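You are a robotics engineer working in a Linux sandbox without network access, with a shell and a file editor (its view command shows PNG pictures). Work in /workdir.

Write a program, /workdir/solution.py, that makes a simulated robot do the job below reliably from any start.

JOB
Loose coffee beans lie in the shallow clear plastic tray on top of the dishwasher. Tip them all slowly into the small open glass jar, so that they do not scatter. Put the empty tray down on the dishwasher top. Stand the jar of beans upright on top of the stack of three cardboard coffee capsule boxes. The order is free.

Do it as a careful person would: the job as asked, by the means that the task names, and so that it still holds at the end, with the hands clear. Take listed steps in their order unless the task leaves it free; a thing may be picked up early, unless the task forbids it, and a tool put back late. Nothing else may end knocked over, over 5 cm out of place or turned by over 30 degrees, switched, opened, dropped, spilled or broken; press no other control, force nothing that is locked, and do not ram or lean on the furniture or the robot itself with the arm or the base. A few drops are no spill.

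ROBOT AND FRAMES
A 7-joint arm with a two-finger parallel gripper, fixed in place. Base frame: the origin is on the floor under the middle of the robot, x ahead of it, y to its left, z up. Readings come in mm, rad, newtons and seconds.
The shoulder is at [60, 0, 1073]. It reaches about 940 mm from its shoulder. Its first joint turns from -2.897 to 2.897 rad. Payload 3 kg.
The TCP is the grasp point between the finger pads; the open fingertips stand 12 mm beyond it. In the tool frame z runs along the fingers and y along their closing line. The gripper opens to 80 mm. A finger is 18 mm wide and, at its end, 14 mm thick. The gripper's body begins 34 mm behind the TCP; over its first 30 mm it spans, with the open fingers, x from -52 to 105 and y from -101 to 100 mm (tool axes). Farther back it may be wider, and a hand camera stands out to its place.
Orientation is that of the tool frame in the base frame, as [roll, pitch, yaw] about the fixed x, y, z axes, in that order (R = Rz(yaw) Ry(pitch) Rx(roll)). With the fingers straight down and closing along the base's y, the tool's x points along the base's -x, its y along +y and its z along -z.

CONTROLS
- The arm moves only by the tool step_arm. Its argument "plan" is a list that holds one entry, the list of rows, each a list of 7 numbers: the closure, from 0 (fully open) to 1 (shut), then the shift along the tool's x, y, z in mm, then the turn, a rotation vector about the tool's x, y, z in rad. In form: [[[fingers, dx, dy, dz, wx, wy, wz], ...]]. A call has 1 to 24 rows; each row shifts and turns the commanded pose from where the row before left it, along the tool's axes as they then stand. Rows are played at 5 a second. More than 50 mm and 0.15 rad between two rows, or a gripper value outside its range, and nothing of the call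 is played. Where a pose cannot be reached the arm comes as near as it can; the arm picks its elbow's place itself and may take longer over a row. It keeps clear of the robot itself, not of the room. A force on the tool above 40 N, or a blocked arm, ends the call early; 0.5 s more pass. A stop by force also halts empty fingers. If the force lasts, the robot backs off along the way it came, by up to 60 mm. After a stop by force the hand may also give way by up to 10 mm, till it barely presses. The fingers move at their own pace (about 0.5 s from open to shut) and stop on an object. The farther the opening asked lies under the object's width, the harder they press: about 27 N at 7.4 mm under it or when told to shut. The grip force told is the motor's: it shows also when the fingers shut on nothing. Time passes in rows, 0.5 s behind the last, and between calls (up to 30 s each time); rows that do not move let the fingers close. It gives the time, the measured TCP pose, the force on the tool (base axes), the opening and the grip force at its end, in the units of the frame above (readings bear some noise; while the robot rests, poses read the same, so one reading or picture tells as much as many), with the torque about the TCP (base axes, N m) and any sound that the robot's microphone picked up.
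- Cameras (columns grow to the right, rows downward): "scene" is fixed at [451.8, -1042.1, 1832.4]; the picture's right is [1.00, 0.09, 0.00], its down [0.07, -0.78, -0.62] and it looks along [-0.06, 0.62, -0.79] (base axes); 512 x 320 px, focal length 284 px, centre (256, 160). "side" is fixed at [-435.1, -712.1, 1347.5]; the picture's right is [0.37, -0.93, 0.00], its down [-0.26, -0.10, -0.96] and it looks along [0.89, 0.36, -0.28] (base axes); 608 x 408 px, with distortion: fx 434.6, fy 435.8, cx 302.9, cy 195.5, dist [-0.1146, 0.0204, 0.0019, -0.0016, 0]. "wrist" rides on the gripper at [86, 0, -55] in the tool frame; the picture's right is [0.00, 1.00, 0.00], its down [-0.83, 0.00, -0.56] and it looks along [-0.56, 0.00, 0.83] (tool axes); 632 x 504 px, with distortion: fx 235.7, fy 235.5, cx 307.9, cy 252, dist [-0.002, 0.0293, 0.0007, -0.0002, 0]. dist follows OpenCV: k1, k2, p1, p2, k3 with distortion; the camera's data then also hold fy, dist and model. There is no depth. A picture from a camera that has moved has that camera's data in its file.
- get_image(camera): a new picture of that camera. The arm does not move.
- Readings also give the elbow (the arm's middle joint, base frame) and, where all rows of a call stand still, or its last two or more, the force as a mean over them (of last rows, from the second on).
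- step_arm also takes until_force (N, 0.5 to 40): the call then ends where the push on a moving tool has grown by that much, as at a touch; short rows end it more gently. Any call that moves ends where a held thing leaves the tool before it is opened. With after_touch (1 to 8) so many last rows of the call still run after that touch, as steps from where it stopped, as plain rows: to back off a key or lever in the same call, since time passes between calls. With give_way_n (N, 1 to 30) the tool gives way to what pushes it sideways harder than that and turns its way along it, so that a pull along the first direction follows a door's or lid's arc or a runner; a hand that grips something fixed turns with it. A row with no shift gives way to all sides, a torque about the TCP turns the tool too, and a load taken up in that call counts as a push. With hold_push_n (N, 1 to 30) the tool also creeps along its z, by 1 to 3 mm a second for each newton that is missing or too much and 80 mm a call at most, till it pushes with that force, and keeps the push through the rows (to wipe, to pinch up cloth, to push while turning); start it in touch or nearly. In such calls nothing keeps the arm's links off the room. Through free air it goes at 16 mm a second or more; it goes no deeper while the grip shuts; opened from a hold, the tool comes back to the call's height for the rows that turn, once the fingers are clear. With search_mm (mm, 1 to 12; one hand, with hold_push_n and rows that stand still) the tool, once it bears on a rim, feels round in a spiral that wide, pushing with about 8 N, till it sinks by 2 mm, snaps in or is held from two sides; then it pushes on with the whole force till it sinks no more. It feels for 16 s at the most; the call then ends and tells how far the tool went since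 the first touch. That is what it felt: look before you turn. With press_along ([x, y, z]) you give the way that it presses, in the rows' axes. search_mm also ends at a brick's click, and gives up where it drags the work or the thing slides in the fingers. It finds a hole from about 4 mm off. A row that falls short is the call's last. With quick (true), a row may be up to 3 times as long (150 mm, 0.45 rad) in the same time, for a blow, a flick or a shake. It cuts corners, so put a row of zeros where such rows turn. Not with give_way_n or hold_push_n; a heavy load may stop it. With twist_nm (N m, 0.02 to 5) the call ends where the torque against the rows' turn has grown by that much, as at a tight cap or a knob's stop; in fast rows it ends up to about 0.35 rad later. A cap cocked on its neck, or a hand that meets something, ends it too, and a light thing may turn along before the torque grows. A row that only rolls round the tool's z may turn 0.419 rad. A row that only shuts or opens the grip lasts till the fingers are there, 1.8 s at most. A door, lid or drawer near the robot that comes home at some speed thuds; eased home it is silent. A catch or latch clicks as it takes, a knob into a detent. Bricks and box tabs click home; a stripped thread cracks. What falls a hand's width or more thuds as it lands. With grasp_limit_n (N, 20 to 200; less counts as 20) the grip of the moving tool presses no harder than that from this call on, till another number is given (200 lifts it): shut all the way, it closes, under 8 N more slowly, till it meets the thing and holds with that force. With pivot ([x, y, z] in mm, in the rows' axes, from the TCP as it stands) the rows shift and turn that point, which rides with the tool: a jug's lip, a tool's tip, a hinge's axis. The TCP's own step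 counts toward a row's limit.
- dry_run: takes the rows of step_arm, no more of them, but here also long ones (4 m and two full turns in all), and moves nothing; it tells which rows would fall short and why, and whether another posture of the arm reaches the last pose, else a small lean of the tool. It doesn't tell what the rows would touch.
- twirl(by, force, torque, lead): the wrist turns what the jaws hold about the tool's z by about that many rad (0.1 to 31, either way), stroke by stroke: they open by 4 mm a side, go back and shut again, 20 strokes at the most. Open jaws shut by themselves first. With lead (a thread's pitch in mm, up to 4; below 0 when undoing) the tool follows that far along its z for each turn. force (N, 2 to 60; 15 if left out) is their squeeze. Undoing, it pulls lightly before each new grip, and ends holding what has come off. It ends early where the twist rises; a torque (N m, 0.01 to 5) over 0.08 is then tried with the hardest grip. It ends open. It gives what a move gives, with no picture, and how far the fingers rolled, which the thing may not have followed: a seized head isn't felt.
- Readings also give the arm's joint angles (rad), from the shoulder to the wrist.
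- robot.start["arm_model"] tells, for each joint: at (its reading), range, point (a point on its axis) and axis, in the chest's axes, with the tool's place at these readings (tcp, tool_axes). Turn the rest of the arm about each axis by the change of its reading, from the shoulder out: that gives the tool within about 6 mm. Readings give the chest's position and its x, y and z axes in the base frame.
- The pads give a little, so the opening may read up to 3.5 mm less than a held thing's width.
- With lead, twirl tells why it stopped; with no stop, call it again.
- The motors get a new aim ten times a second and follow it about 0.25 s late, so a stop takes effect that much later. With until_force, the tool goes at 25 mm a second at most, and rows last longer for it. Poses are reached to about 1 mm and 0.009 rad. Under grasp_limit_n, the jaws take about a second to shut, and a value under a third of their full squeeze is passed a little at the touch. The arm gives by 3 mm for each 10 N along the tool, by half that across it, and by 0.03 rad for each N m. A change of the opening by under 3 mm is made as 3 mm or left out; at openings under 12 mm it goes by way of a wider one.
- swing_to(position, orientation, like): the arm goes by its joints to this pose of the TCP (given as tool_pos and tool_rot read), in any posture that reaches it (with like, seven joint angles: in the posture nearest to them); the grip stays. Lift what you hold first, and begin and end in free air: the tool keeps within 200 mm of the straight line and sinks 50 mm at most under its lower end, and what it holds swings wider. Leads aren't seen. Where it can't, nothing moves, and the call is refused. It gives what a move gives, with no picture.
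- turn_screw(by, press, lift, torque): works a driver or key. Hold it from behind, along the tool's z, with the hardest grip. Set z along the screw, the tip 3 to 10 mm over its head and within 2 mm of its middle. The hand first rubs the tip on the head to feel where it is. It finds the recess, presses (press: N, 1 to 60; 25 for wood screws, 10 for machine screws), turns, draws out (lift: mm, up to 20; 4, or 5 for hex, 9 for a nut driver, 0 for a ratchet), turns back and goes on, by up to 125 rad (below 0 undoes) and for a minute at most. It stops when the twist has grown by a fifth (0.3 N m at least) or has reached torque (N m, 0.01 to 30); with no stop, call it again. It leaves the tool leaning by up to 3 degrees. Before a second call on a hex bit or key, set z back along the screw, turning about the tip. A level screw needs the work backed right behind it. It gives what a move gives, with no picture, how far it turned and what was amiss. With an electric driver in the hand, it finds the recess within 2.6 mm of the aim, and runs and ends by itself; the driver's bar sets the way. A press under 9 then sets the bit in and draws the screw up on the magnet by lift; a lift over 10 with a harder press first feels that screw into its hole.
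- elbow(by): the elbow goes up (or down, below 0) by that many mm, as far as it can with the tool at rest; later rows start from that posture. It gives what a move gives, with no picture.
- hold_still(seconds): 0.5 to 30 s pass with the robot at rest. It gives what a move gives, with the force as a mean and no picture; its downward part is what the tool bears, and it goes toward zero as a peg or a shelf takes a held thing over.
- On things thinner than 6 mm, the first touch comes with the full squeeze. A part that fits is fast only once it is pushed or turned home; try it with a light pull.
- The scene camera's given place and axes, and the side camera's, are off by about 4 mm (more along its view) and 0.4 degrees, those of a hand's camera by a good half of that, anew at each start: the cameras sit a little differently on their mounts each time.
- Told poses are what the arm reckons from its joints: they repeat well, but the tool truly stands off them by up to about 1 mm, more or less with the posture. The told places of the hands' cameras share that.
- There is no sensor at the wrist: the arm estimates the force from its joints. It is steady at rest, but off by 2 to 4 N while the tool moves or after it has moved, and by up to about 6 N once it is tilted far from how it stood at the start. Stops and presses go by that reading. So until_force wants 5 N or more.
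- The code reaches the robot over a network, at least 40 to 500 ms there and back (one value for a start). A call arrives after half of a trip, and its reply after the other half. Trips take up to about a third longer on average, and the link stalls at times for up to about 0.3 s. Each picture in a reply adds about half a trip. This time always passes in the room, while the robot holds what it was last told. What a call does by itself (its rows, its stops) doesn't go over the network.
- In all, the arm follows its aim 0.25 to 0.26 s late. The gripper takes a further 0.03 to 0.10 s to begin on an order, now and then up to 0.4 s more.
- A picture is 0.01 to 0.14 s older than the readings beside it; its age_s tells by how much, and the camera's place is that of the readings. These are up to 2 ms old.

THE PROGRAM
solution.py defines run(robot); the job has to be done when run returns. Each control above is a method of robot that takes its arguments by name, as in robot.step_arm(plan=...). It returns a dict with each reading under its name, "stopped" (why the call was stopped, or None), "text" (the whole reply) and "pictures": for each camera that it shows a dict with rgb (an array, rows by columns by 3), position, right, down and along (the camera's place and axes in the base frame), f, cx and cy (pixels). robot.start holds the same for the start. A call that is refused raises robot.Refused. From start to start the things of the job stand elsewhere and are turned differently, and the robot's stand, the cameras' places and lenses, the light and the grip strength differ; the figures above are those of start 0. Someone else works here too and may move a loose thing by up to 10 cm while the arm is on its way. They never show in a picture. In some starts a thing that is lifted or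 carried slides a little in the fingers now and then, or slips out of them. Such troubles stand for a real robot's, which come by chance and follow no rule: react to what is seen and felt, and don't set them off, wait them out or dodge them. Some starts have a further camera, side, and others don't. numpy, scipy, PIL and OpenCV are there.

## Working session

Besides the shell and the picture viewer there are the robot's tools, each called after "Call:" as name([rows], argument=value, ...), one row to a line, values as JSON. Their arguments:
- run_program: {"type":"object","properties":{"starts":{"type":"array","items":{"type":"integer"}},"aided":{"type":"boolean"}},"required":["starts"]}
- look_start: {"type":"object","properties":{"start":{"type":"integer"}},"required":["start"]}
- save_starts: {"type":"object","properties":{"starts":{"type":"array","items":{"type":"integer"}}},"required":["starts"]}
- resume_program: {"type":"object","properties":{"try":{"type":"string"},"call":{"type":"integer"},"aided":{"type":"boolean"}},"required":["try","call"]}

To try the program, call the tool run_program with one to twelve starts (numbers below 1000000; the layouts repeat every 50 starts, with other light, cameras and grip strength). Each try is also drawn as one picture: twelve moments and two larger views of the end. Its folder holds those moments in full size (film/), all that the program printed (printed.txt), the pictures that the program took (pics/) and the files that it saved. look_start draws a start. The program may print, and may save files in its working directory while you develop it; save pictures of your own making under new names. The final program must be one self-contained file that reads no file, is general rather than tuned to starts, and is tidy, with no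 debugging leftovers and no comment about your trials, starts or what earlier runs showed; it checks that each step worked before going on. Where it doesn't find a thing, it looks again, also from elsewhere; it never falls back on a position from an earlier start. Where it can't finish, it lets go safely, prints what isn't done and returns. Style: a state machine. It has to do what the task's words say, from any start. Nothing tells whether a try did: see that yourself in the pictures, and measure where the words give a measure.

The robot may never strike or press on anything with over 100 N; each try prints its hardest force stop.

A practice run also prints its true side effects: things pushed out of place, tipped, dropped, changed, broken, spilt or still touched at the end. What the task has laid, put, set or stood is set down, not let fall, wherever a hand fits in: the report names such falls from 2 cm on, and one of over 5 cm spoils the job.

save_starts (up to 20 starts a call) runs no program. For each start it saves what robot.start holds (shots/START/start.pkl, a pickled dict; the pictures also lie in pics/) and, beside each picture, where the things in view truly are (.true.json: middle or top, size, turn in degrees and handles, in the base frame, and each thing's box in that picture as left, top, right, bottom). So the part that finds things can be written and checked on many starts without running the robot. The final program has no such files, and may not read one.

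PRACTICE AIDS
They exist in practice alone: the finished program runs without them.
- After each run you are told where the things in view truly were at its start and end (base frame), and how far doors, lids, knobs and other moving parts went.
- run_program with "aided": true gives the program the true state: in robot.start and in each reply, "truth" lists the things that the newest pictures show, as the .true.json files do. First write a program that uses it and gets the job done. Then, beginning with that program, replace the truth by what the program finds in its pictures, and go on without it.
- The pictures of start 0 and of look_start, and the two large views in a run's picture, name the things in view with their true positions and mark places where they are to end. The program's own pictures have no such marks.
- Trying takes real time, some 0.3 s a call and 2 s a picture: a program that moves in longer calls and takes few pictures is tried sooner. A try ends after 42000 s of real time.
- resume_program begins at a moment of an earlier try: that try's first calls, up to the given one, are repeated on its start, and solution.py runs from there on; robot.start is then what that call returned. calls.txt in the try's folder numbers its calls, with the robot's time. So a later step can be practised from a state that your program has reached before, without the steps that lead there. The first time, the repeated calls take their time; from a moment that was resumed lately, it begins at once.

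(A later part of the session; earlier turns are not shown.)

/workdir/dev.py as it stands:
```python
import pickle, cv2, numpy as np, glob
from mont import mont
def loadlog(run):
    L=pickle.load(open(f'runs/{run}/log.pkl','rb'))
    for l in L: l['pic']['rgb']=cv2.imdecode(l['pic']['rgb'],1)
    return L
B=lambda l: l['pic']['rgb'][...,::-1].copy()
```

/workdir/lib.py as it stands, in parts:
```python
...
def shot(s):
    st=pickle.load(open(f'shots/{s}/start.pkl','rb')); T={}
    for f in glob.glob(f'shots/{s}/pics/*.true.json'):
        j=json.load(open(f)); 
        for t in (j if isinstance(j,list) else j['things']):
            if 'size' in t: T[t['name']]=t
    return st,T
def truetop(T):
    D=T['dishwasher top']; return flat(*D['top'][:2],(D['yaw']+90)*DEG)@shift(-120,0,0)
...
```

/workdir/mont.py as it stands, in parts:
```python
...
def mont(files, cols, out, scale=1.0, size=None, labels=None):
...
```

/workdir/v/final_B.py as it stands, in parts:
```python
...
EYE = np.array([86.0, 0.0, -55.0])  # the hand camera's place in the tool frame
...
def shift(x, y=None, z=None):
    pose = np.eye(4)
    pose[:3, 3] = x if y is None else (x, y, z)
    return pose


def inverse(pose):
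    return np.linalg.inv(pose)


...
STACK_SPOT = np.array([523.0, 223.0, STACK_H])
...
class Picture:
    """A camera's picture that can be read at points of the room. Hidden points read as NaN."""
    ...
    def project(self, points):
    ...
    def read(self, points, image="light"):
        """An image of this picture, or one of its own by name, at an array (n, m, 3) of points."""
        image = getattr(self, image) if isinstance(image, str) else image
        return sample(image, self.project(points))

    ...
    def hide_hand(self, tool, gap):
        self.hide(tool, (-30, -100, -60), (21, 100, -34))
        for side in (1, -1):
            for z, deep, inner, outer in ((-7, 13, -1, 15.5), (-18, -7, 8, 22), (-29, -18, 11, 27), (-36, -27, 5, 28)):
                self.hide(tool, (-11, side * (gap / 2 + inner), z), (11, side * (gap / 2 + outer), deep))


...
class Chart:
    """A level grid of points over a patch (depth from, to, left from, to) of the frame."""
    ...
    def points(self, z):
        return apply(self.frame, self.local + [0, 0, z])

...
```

```bash
cd /workdir; md5sum solution.py v/final_B.py; for s in 268 288 291; do echo == $s; cat runs/030_start$s/printed.txt; ls runs/030_start$s; ls runs/030_start$s/pics | wc -l; done; cat runs/030_start268/calls.txt | sed -n 1,90p | awk '{printf "%s %s %s; ", $1,$2,$4}'
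```

```text
015230f0b347c033483cd83a32e09dd7  solution.py
015230f0b347c033483cd83a32e09dd7  v/final_B.py
== 268
pour: the arm was stopped while carrying the tray
calls.txt
film
film.png
pics
printed.txt
solution.py
140
== 288
calls.txt
film
film.png
pics
printed.txt
solution.py
122
== 291
calls.txt
film
film.png
pics
printed.txt
solution.py
118
1 0.5 get_image; 2 0.8 get_image; 3 1.0 get_image; 4 4.5 step_arm; 5 4.6 get_image; 6 8.1 step_arm; 7 8.2 get_image; 8 11.4 step_arm; 9 11.5 get_image; 10 17.2 step_arm; 11 17.3 get_image; 12 23.9 step_arm; 13 24.0 get_image; 14 27.7 step_arm; 15 28.9 swing_to; 16 30.5 swing_to; 17 32.3 swing_to; 18 34.7 swing_to; 19 38.1 step_arm; 20 38.2 get_image; 21 39.6 step_arm; 22 39.7 get_image; 23 40.4 dry_run; 24 43.7 step_arm; 25 43.8 get_image; 26 45.6 step_arm; 27 46.9 step_arm; 28 47.0 get_image; 29 50.3 step_arm; 30 50.4 get_image; 31 53.5 step_arm; 32 53.6 get_image; 33 57.0 step_arm; 34 57.1 get_image; 35 60.4 step_arm; 36 60.5 get_image; 37 63.3 step_arm; 38 63.5 get_image; 39 66.8 step_arm; 40 67.0 get_image; 41 70.2 step_arm; 42 70.4 get_image; 43 72.5 step_arm; 44 72.7 get_image; 45 74.3 step_arm; 46 79.8 step_arm; 47 83.5 step_arm; 48 83.7 get_image; 49 85.9 step_arm; 50 87.5 step_arm; 51 87.7 get_image; 52 93.1 step_arm; 53 94.0 step_arm; 54 95.2 swing_to; 55 96.9 swing_to; 56 98.3 swing_to; 57 100.1 swing_to; 58 101.0 step_arm; 59 101.1 get_image; 60 103.9 step_arm; 61 104.0 get_image; 62 107.8 step_arm; 63 108.0 get_image; 64 109.3 step_arm; 65 109.5 get_image; 66 110.1 dry_run; 67 113.4 step_arm; 68 113.6 get_image; 69 119.9 step_arm; 70 121.2 step_arm; 71 121.3 get_image; 72 124.1 step_arm; 73 124.3 get_image; 74 126.9 step_arm; 75 127.1 get_image; 76 130.4 step_arm; 77 130.6 get_image; 78 133.8 step_arm; 79 134.0 get_image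; 80 136.7 step_arm; 81 136.8 get_image; 82 140.3 step_arm; 83 140.5 get_image; 84 145.5 step_arm; 85 145.6 get_image; 86 149.3 step_arm; 87 149.5 get_image; 88 152.6 step_arm; 89 152.8 get_image; 90 155.9 step_arm; 
```

View /workdir/runs/030_start268/film.png

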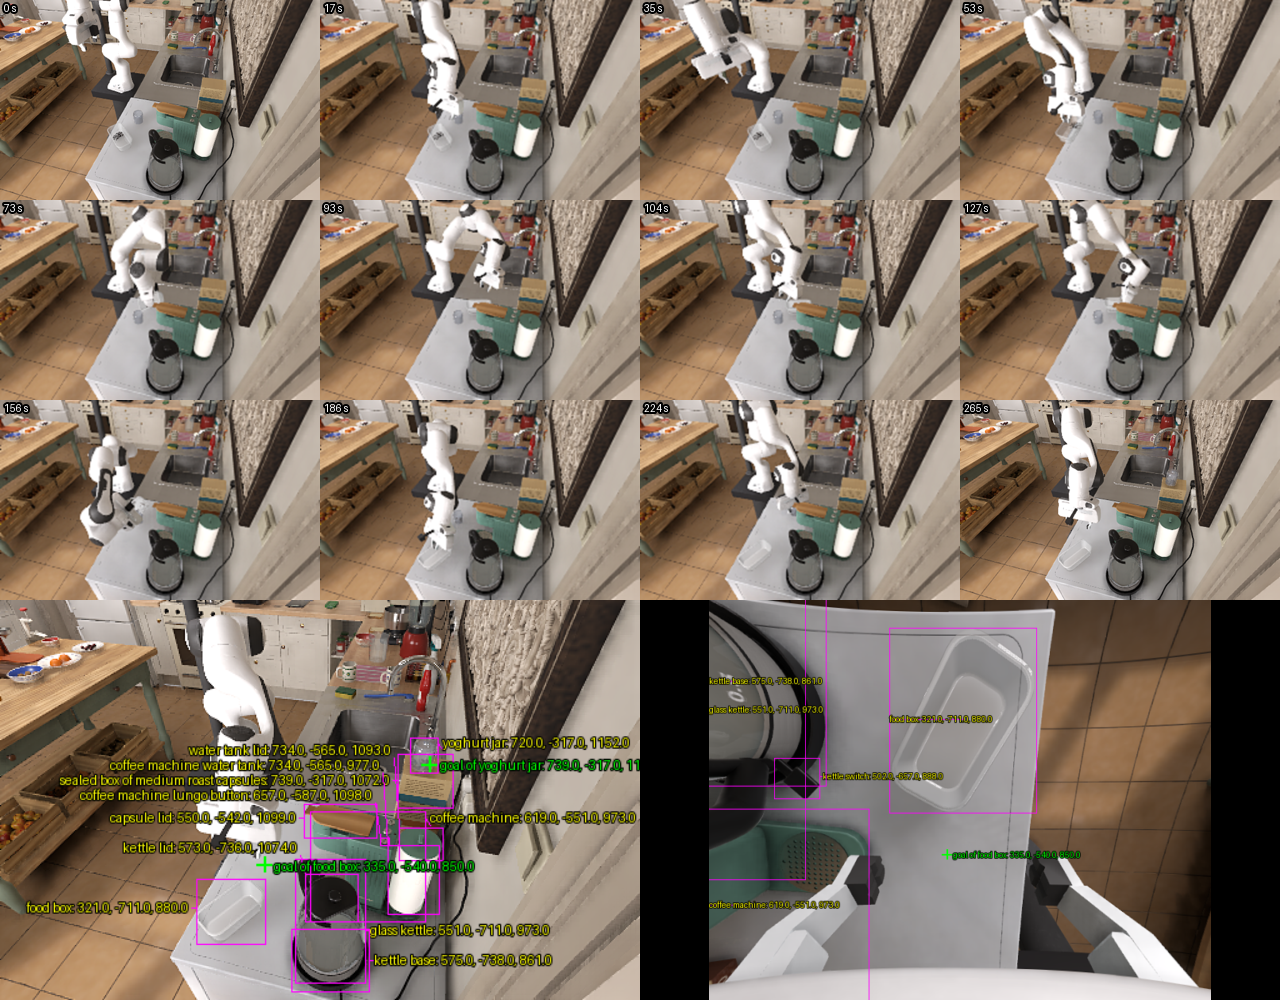

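```bash
cd /workdir && ls runs/030_start268/pics | tail -8; ls runs/030_start268/film; cat runs/030_start268/pics/$(ls runs/030_start268/pics | grep json | tail -1) | head -c 900; cat mont.py
```

```text
178_wrist.json
178_wrist.png
180_wrist.json
180_wrist.png
182_wrist.json
182_wrist.png
184_wrist.json
184_wrist.png
00_0s.png
01_17s.png
02_35s.png
03_53s.png
04_73s.png
05_93s.png
06_104s.png
07_127s.png
08_156s.png
09_186s.png
10_224s.png
11_265s.png
{"position": [323.8, -691.6, 1109.3], "right": [-1.0, 0.0051, 0.0027], "down": [0.0057, 0.9696, 0.2449], "along": [-0.0014, 0.2449, -0.9696], "f": 235.7, "cx": 307.9, "cy": 252.0, "fy": 235.5, "dist": [-0.002, 0.0293, 0.0007, -0.0002, 0], "model": "radial", "age_s": 0.025}import sys, cv2, numpy as np
def mont(files, cols, out, scale=1.0, size=None, labels=None):
    ims=[]
    for i,f in enumerate(files):
        im=cv2.imread(f) if isinstance(f,str) else f.copy()
        if size: im=cv2.resize(im,size,interpolation=cv2.INTER_AREA if size[0]<im.shape[1] else cv2.INTER_CUBIC)
        elif scale!=1: im=cv2.resize(im,None,fx=scale,fy=scale,interpolation=cv2.INTER_AREA if scale<1 else cv2.INTER_CUBIC)
        lab=labels[i] if labels else (f[-28:] if isinstance(f,str) else '')
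        cv2.putText(im,str(lab),(3,14),0,0.45,(0,255,255),1)
        ims.append(im)
    h=max(i.shape[0] for i in ims); w=max(i.shape[1] for i in ims)
    rows=(len(ims)+cols-1)//cols
    M=np.zeros((rows*h,cols*w,3),np.uint8)
    for i,im in enumerate(ims):
        M[i//cols*h:i//cols*h+im.shape[0], i%cols*w:i%cols*w+im.shape[1]]=im
    cv2.imwrite(out,M)
if __name__=='__main__':
    mont(sys.argv[4:],int(sys.argv[2]),sys.argv[1],float(sys.argv[3]))
```

```bash
cd /workdir && cat > verify.py <<'E'
# verify.py OUT run... : per run, the jar on the stack (two views) and a top-down mosaic of the closing sweep
from lib import *
import sys,warnings; warnings.simplefilter('ignore')
C=np.eye(4); C[:3,:3]=np.array([[0,1,0],[-.829,0,-.559],[-.559,0,.829]]).T; C[:3,3]=EYE
def load(f):
    d=json.load(open(f)); d['rgb']=cv2.imread(f[:-5]+'.png'); return d
tiles=[]
for run in sys.argv[2:]:
    st,T=shot(int(run.split('start')[1])%50); top=truetop(T); jar=top@shift(STACK_SPOT)@shift(-18,0,12)
    fs=sorted(glob.glob(f'runs/{run}/pics/*wrist.json')); D=[load(f) for f in fs[-14:]]
    near=sorted(D[-9:-6],key=lambda d:0)[-2:]; crops=[]
    for d in near:
        p=Picture(d); u,v=p.project(jar[:3,3]); r=0.22*np.linalg.norm(p.project(jar[:3,3]+200*p.pose[:3,0])-[u,v])*1.3
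        M=np.float32([[100/r,0,100-u*100/r],[0,100/r,100-v*100/r]]); crops.append(cv2.warpAffine(d['rgb'],M,(200,200),flags=cv2.INTER_CUBIC))
    ch=Chart(top,(-10,430,-320,450),1.1); L=[]
    for d in D[-6:]:
        p=Picture(d); p.colour=d['rgb'].astype(np.float32); p.hide_hand(p.pose@inverse(C),80)
        pts=ch.points(2); im=p.read(pts,'colour'); w=np.linalg.norm(pts[...,:2]-p.pose[:2,3],axis=-1); w[np.isnan(im[...,0])]=1e9; L.append((im,w))
    k=np.argmin([w for _,w in L],axis=0); m=np.nan_to_num(np.choose(k[...,None],[i for i,_ in L])).astype(np.uint8)[::-1,::-1]
    t=np.hstack([np.vstack(crops),m[:400]]); tiles.append(np.ascontiguousarray(t))
mont(tiles,2,sys.argv[1],labels=sys.argv[2:])
E
python3 verify.py v/ver1.png 030_start268 030_start288 030_start291 029_start242 029_start243 029_start244; python3 verify.py v/ver2.png 029_start245 029_start246 029_start247 029_start248 029_start249 029_start251
```

```text
(no output)
```

View /workdir/v/ver1.png

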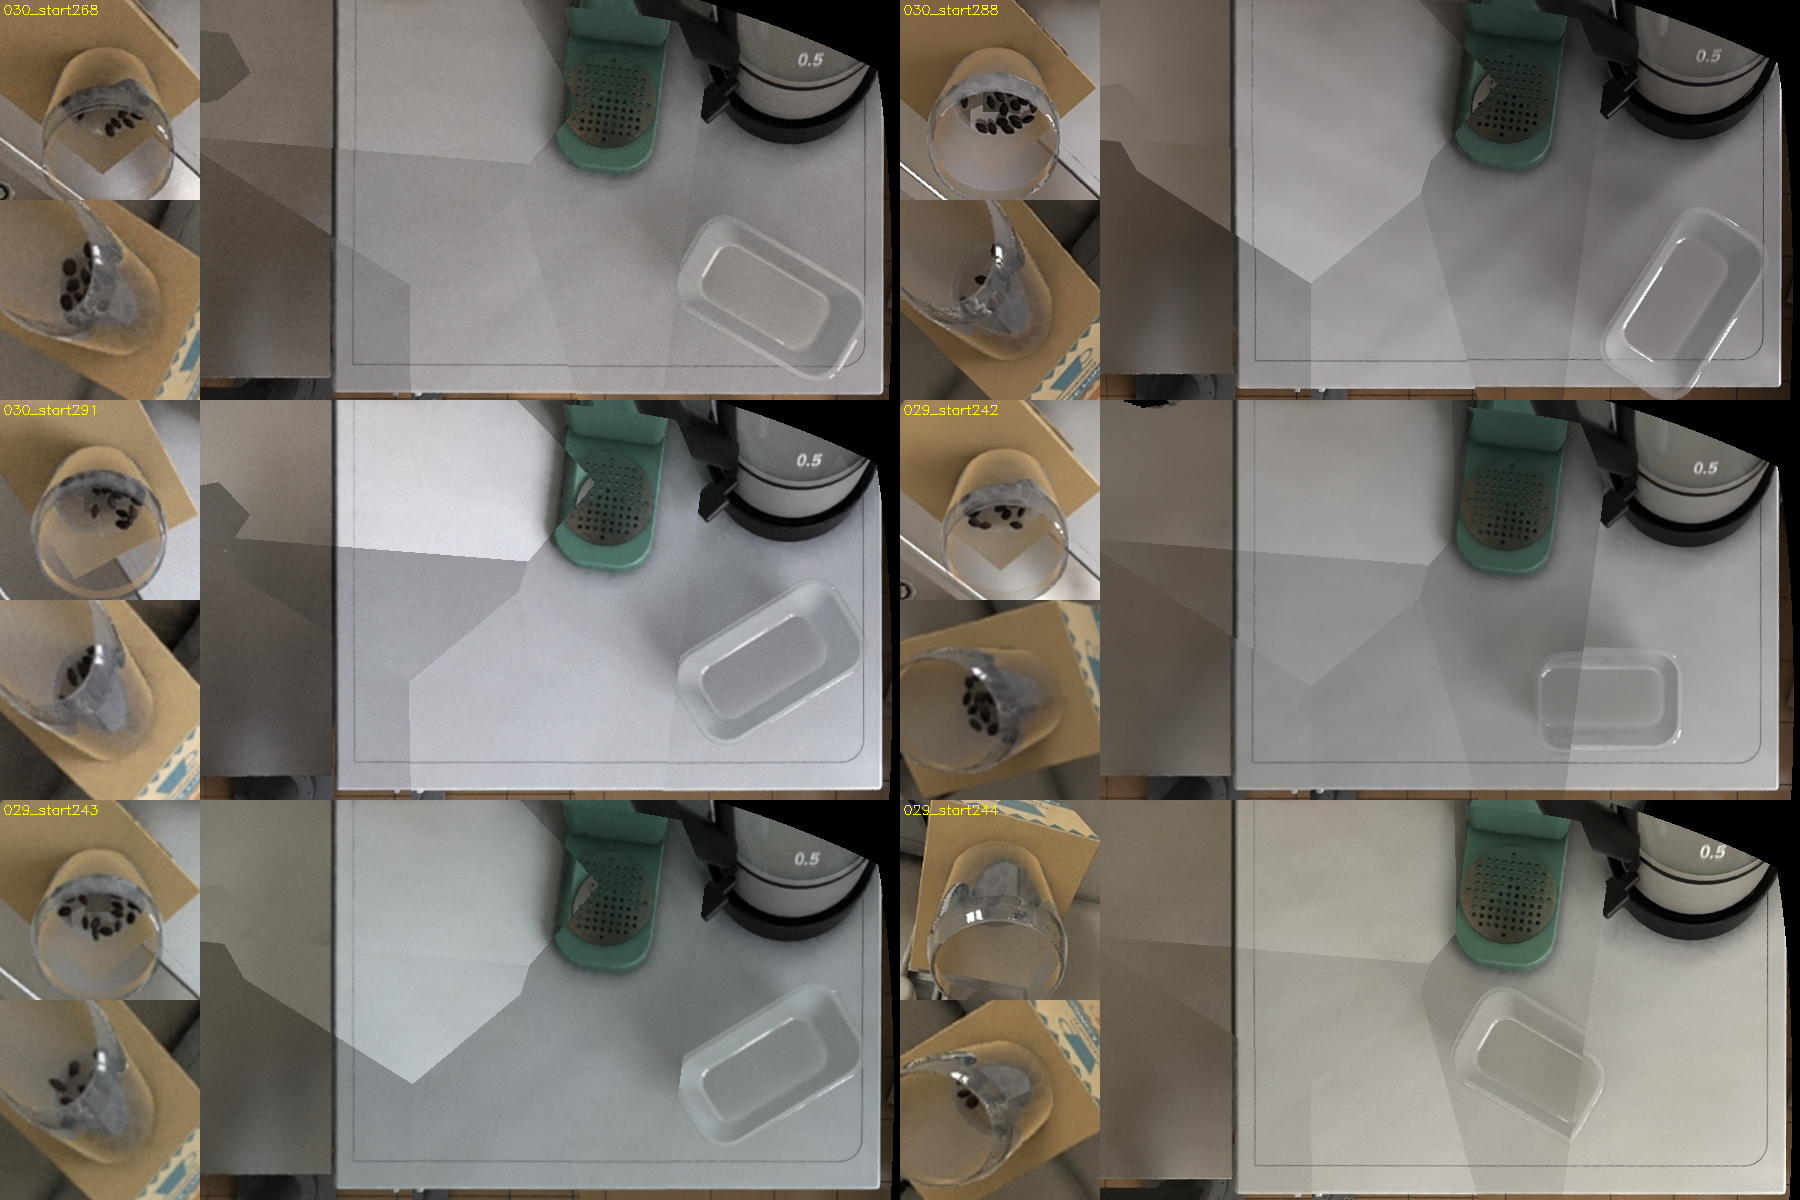

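View /workdir/v/ver2.png

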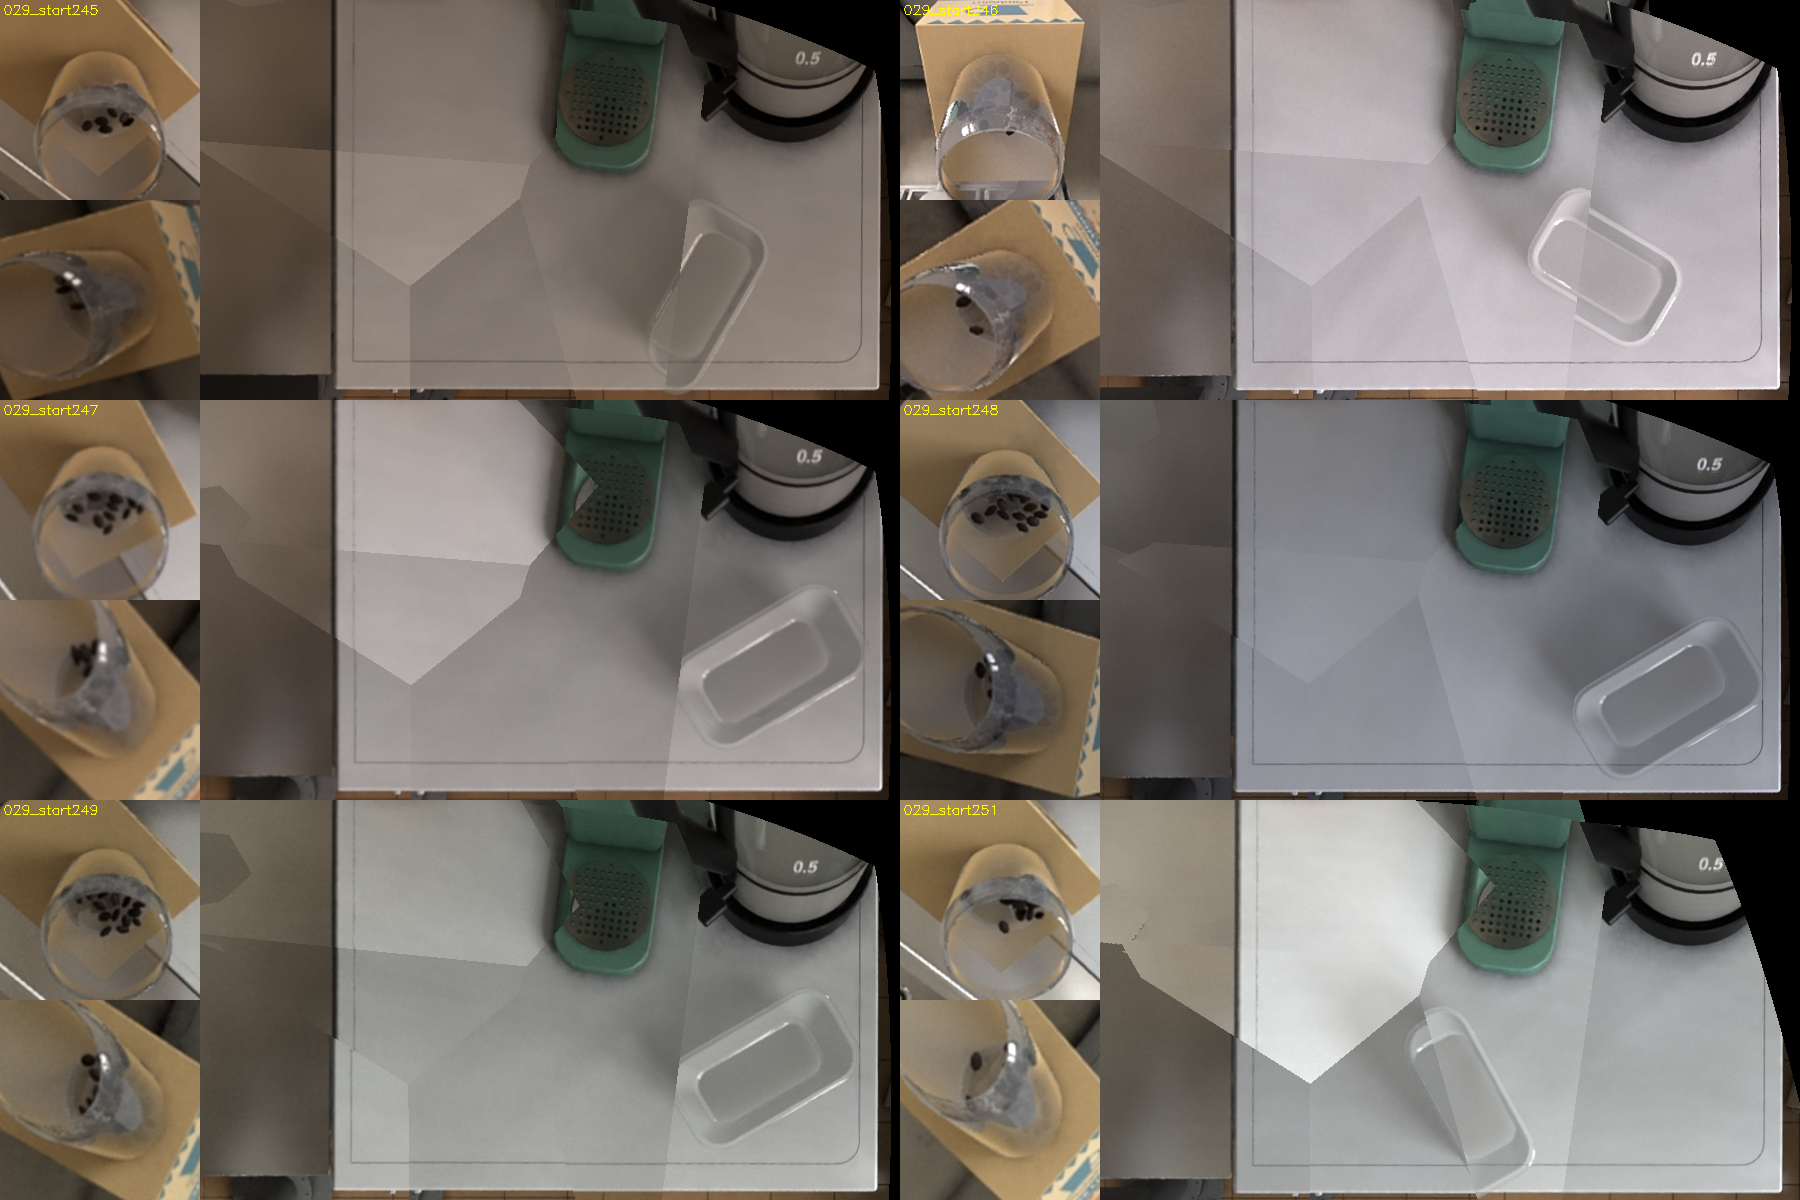

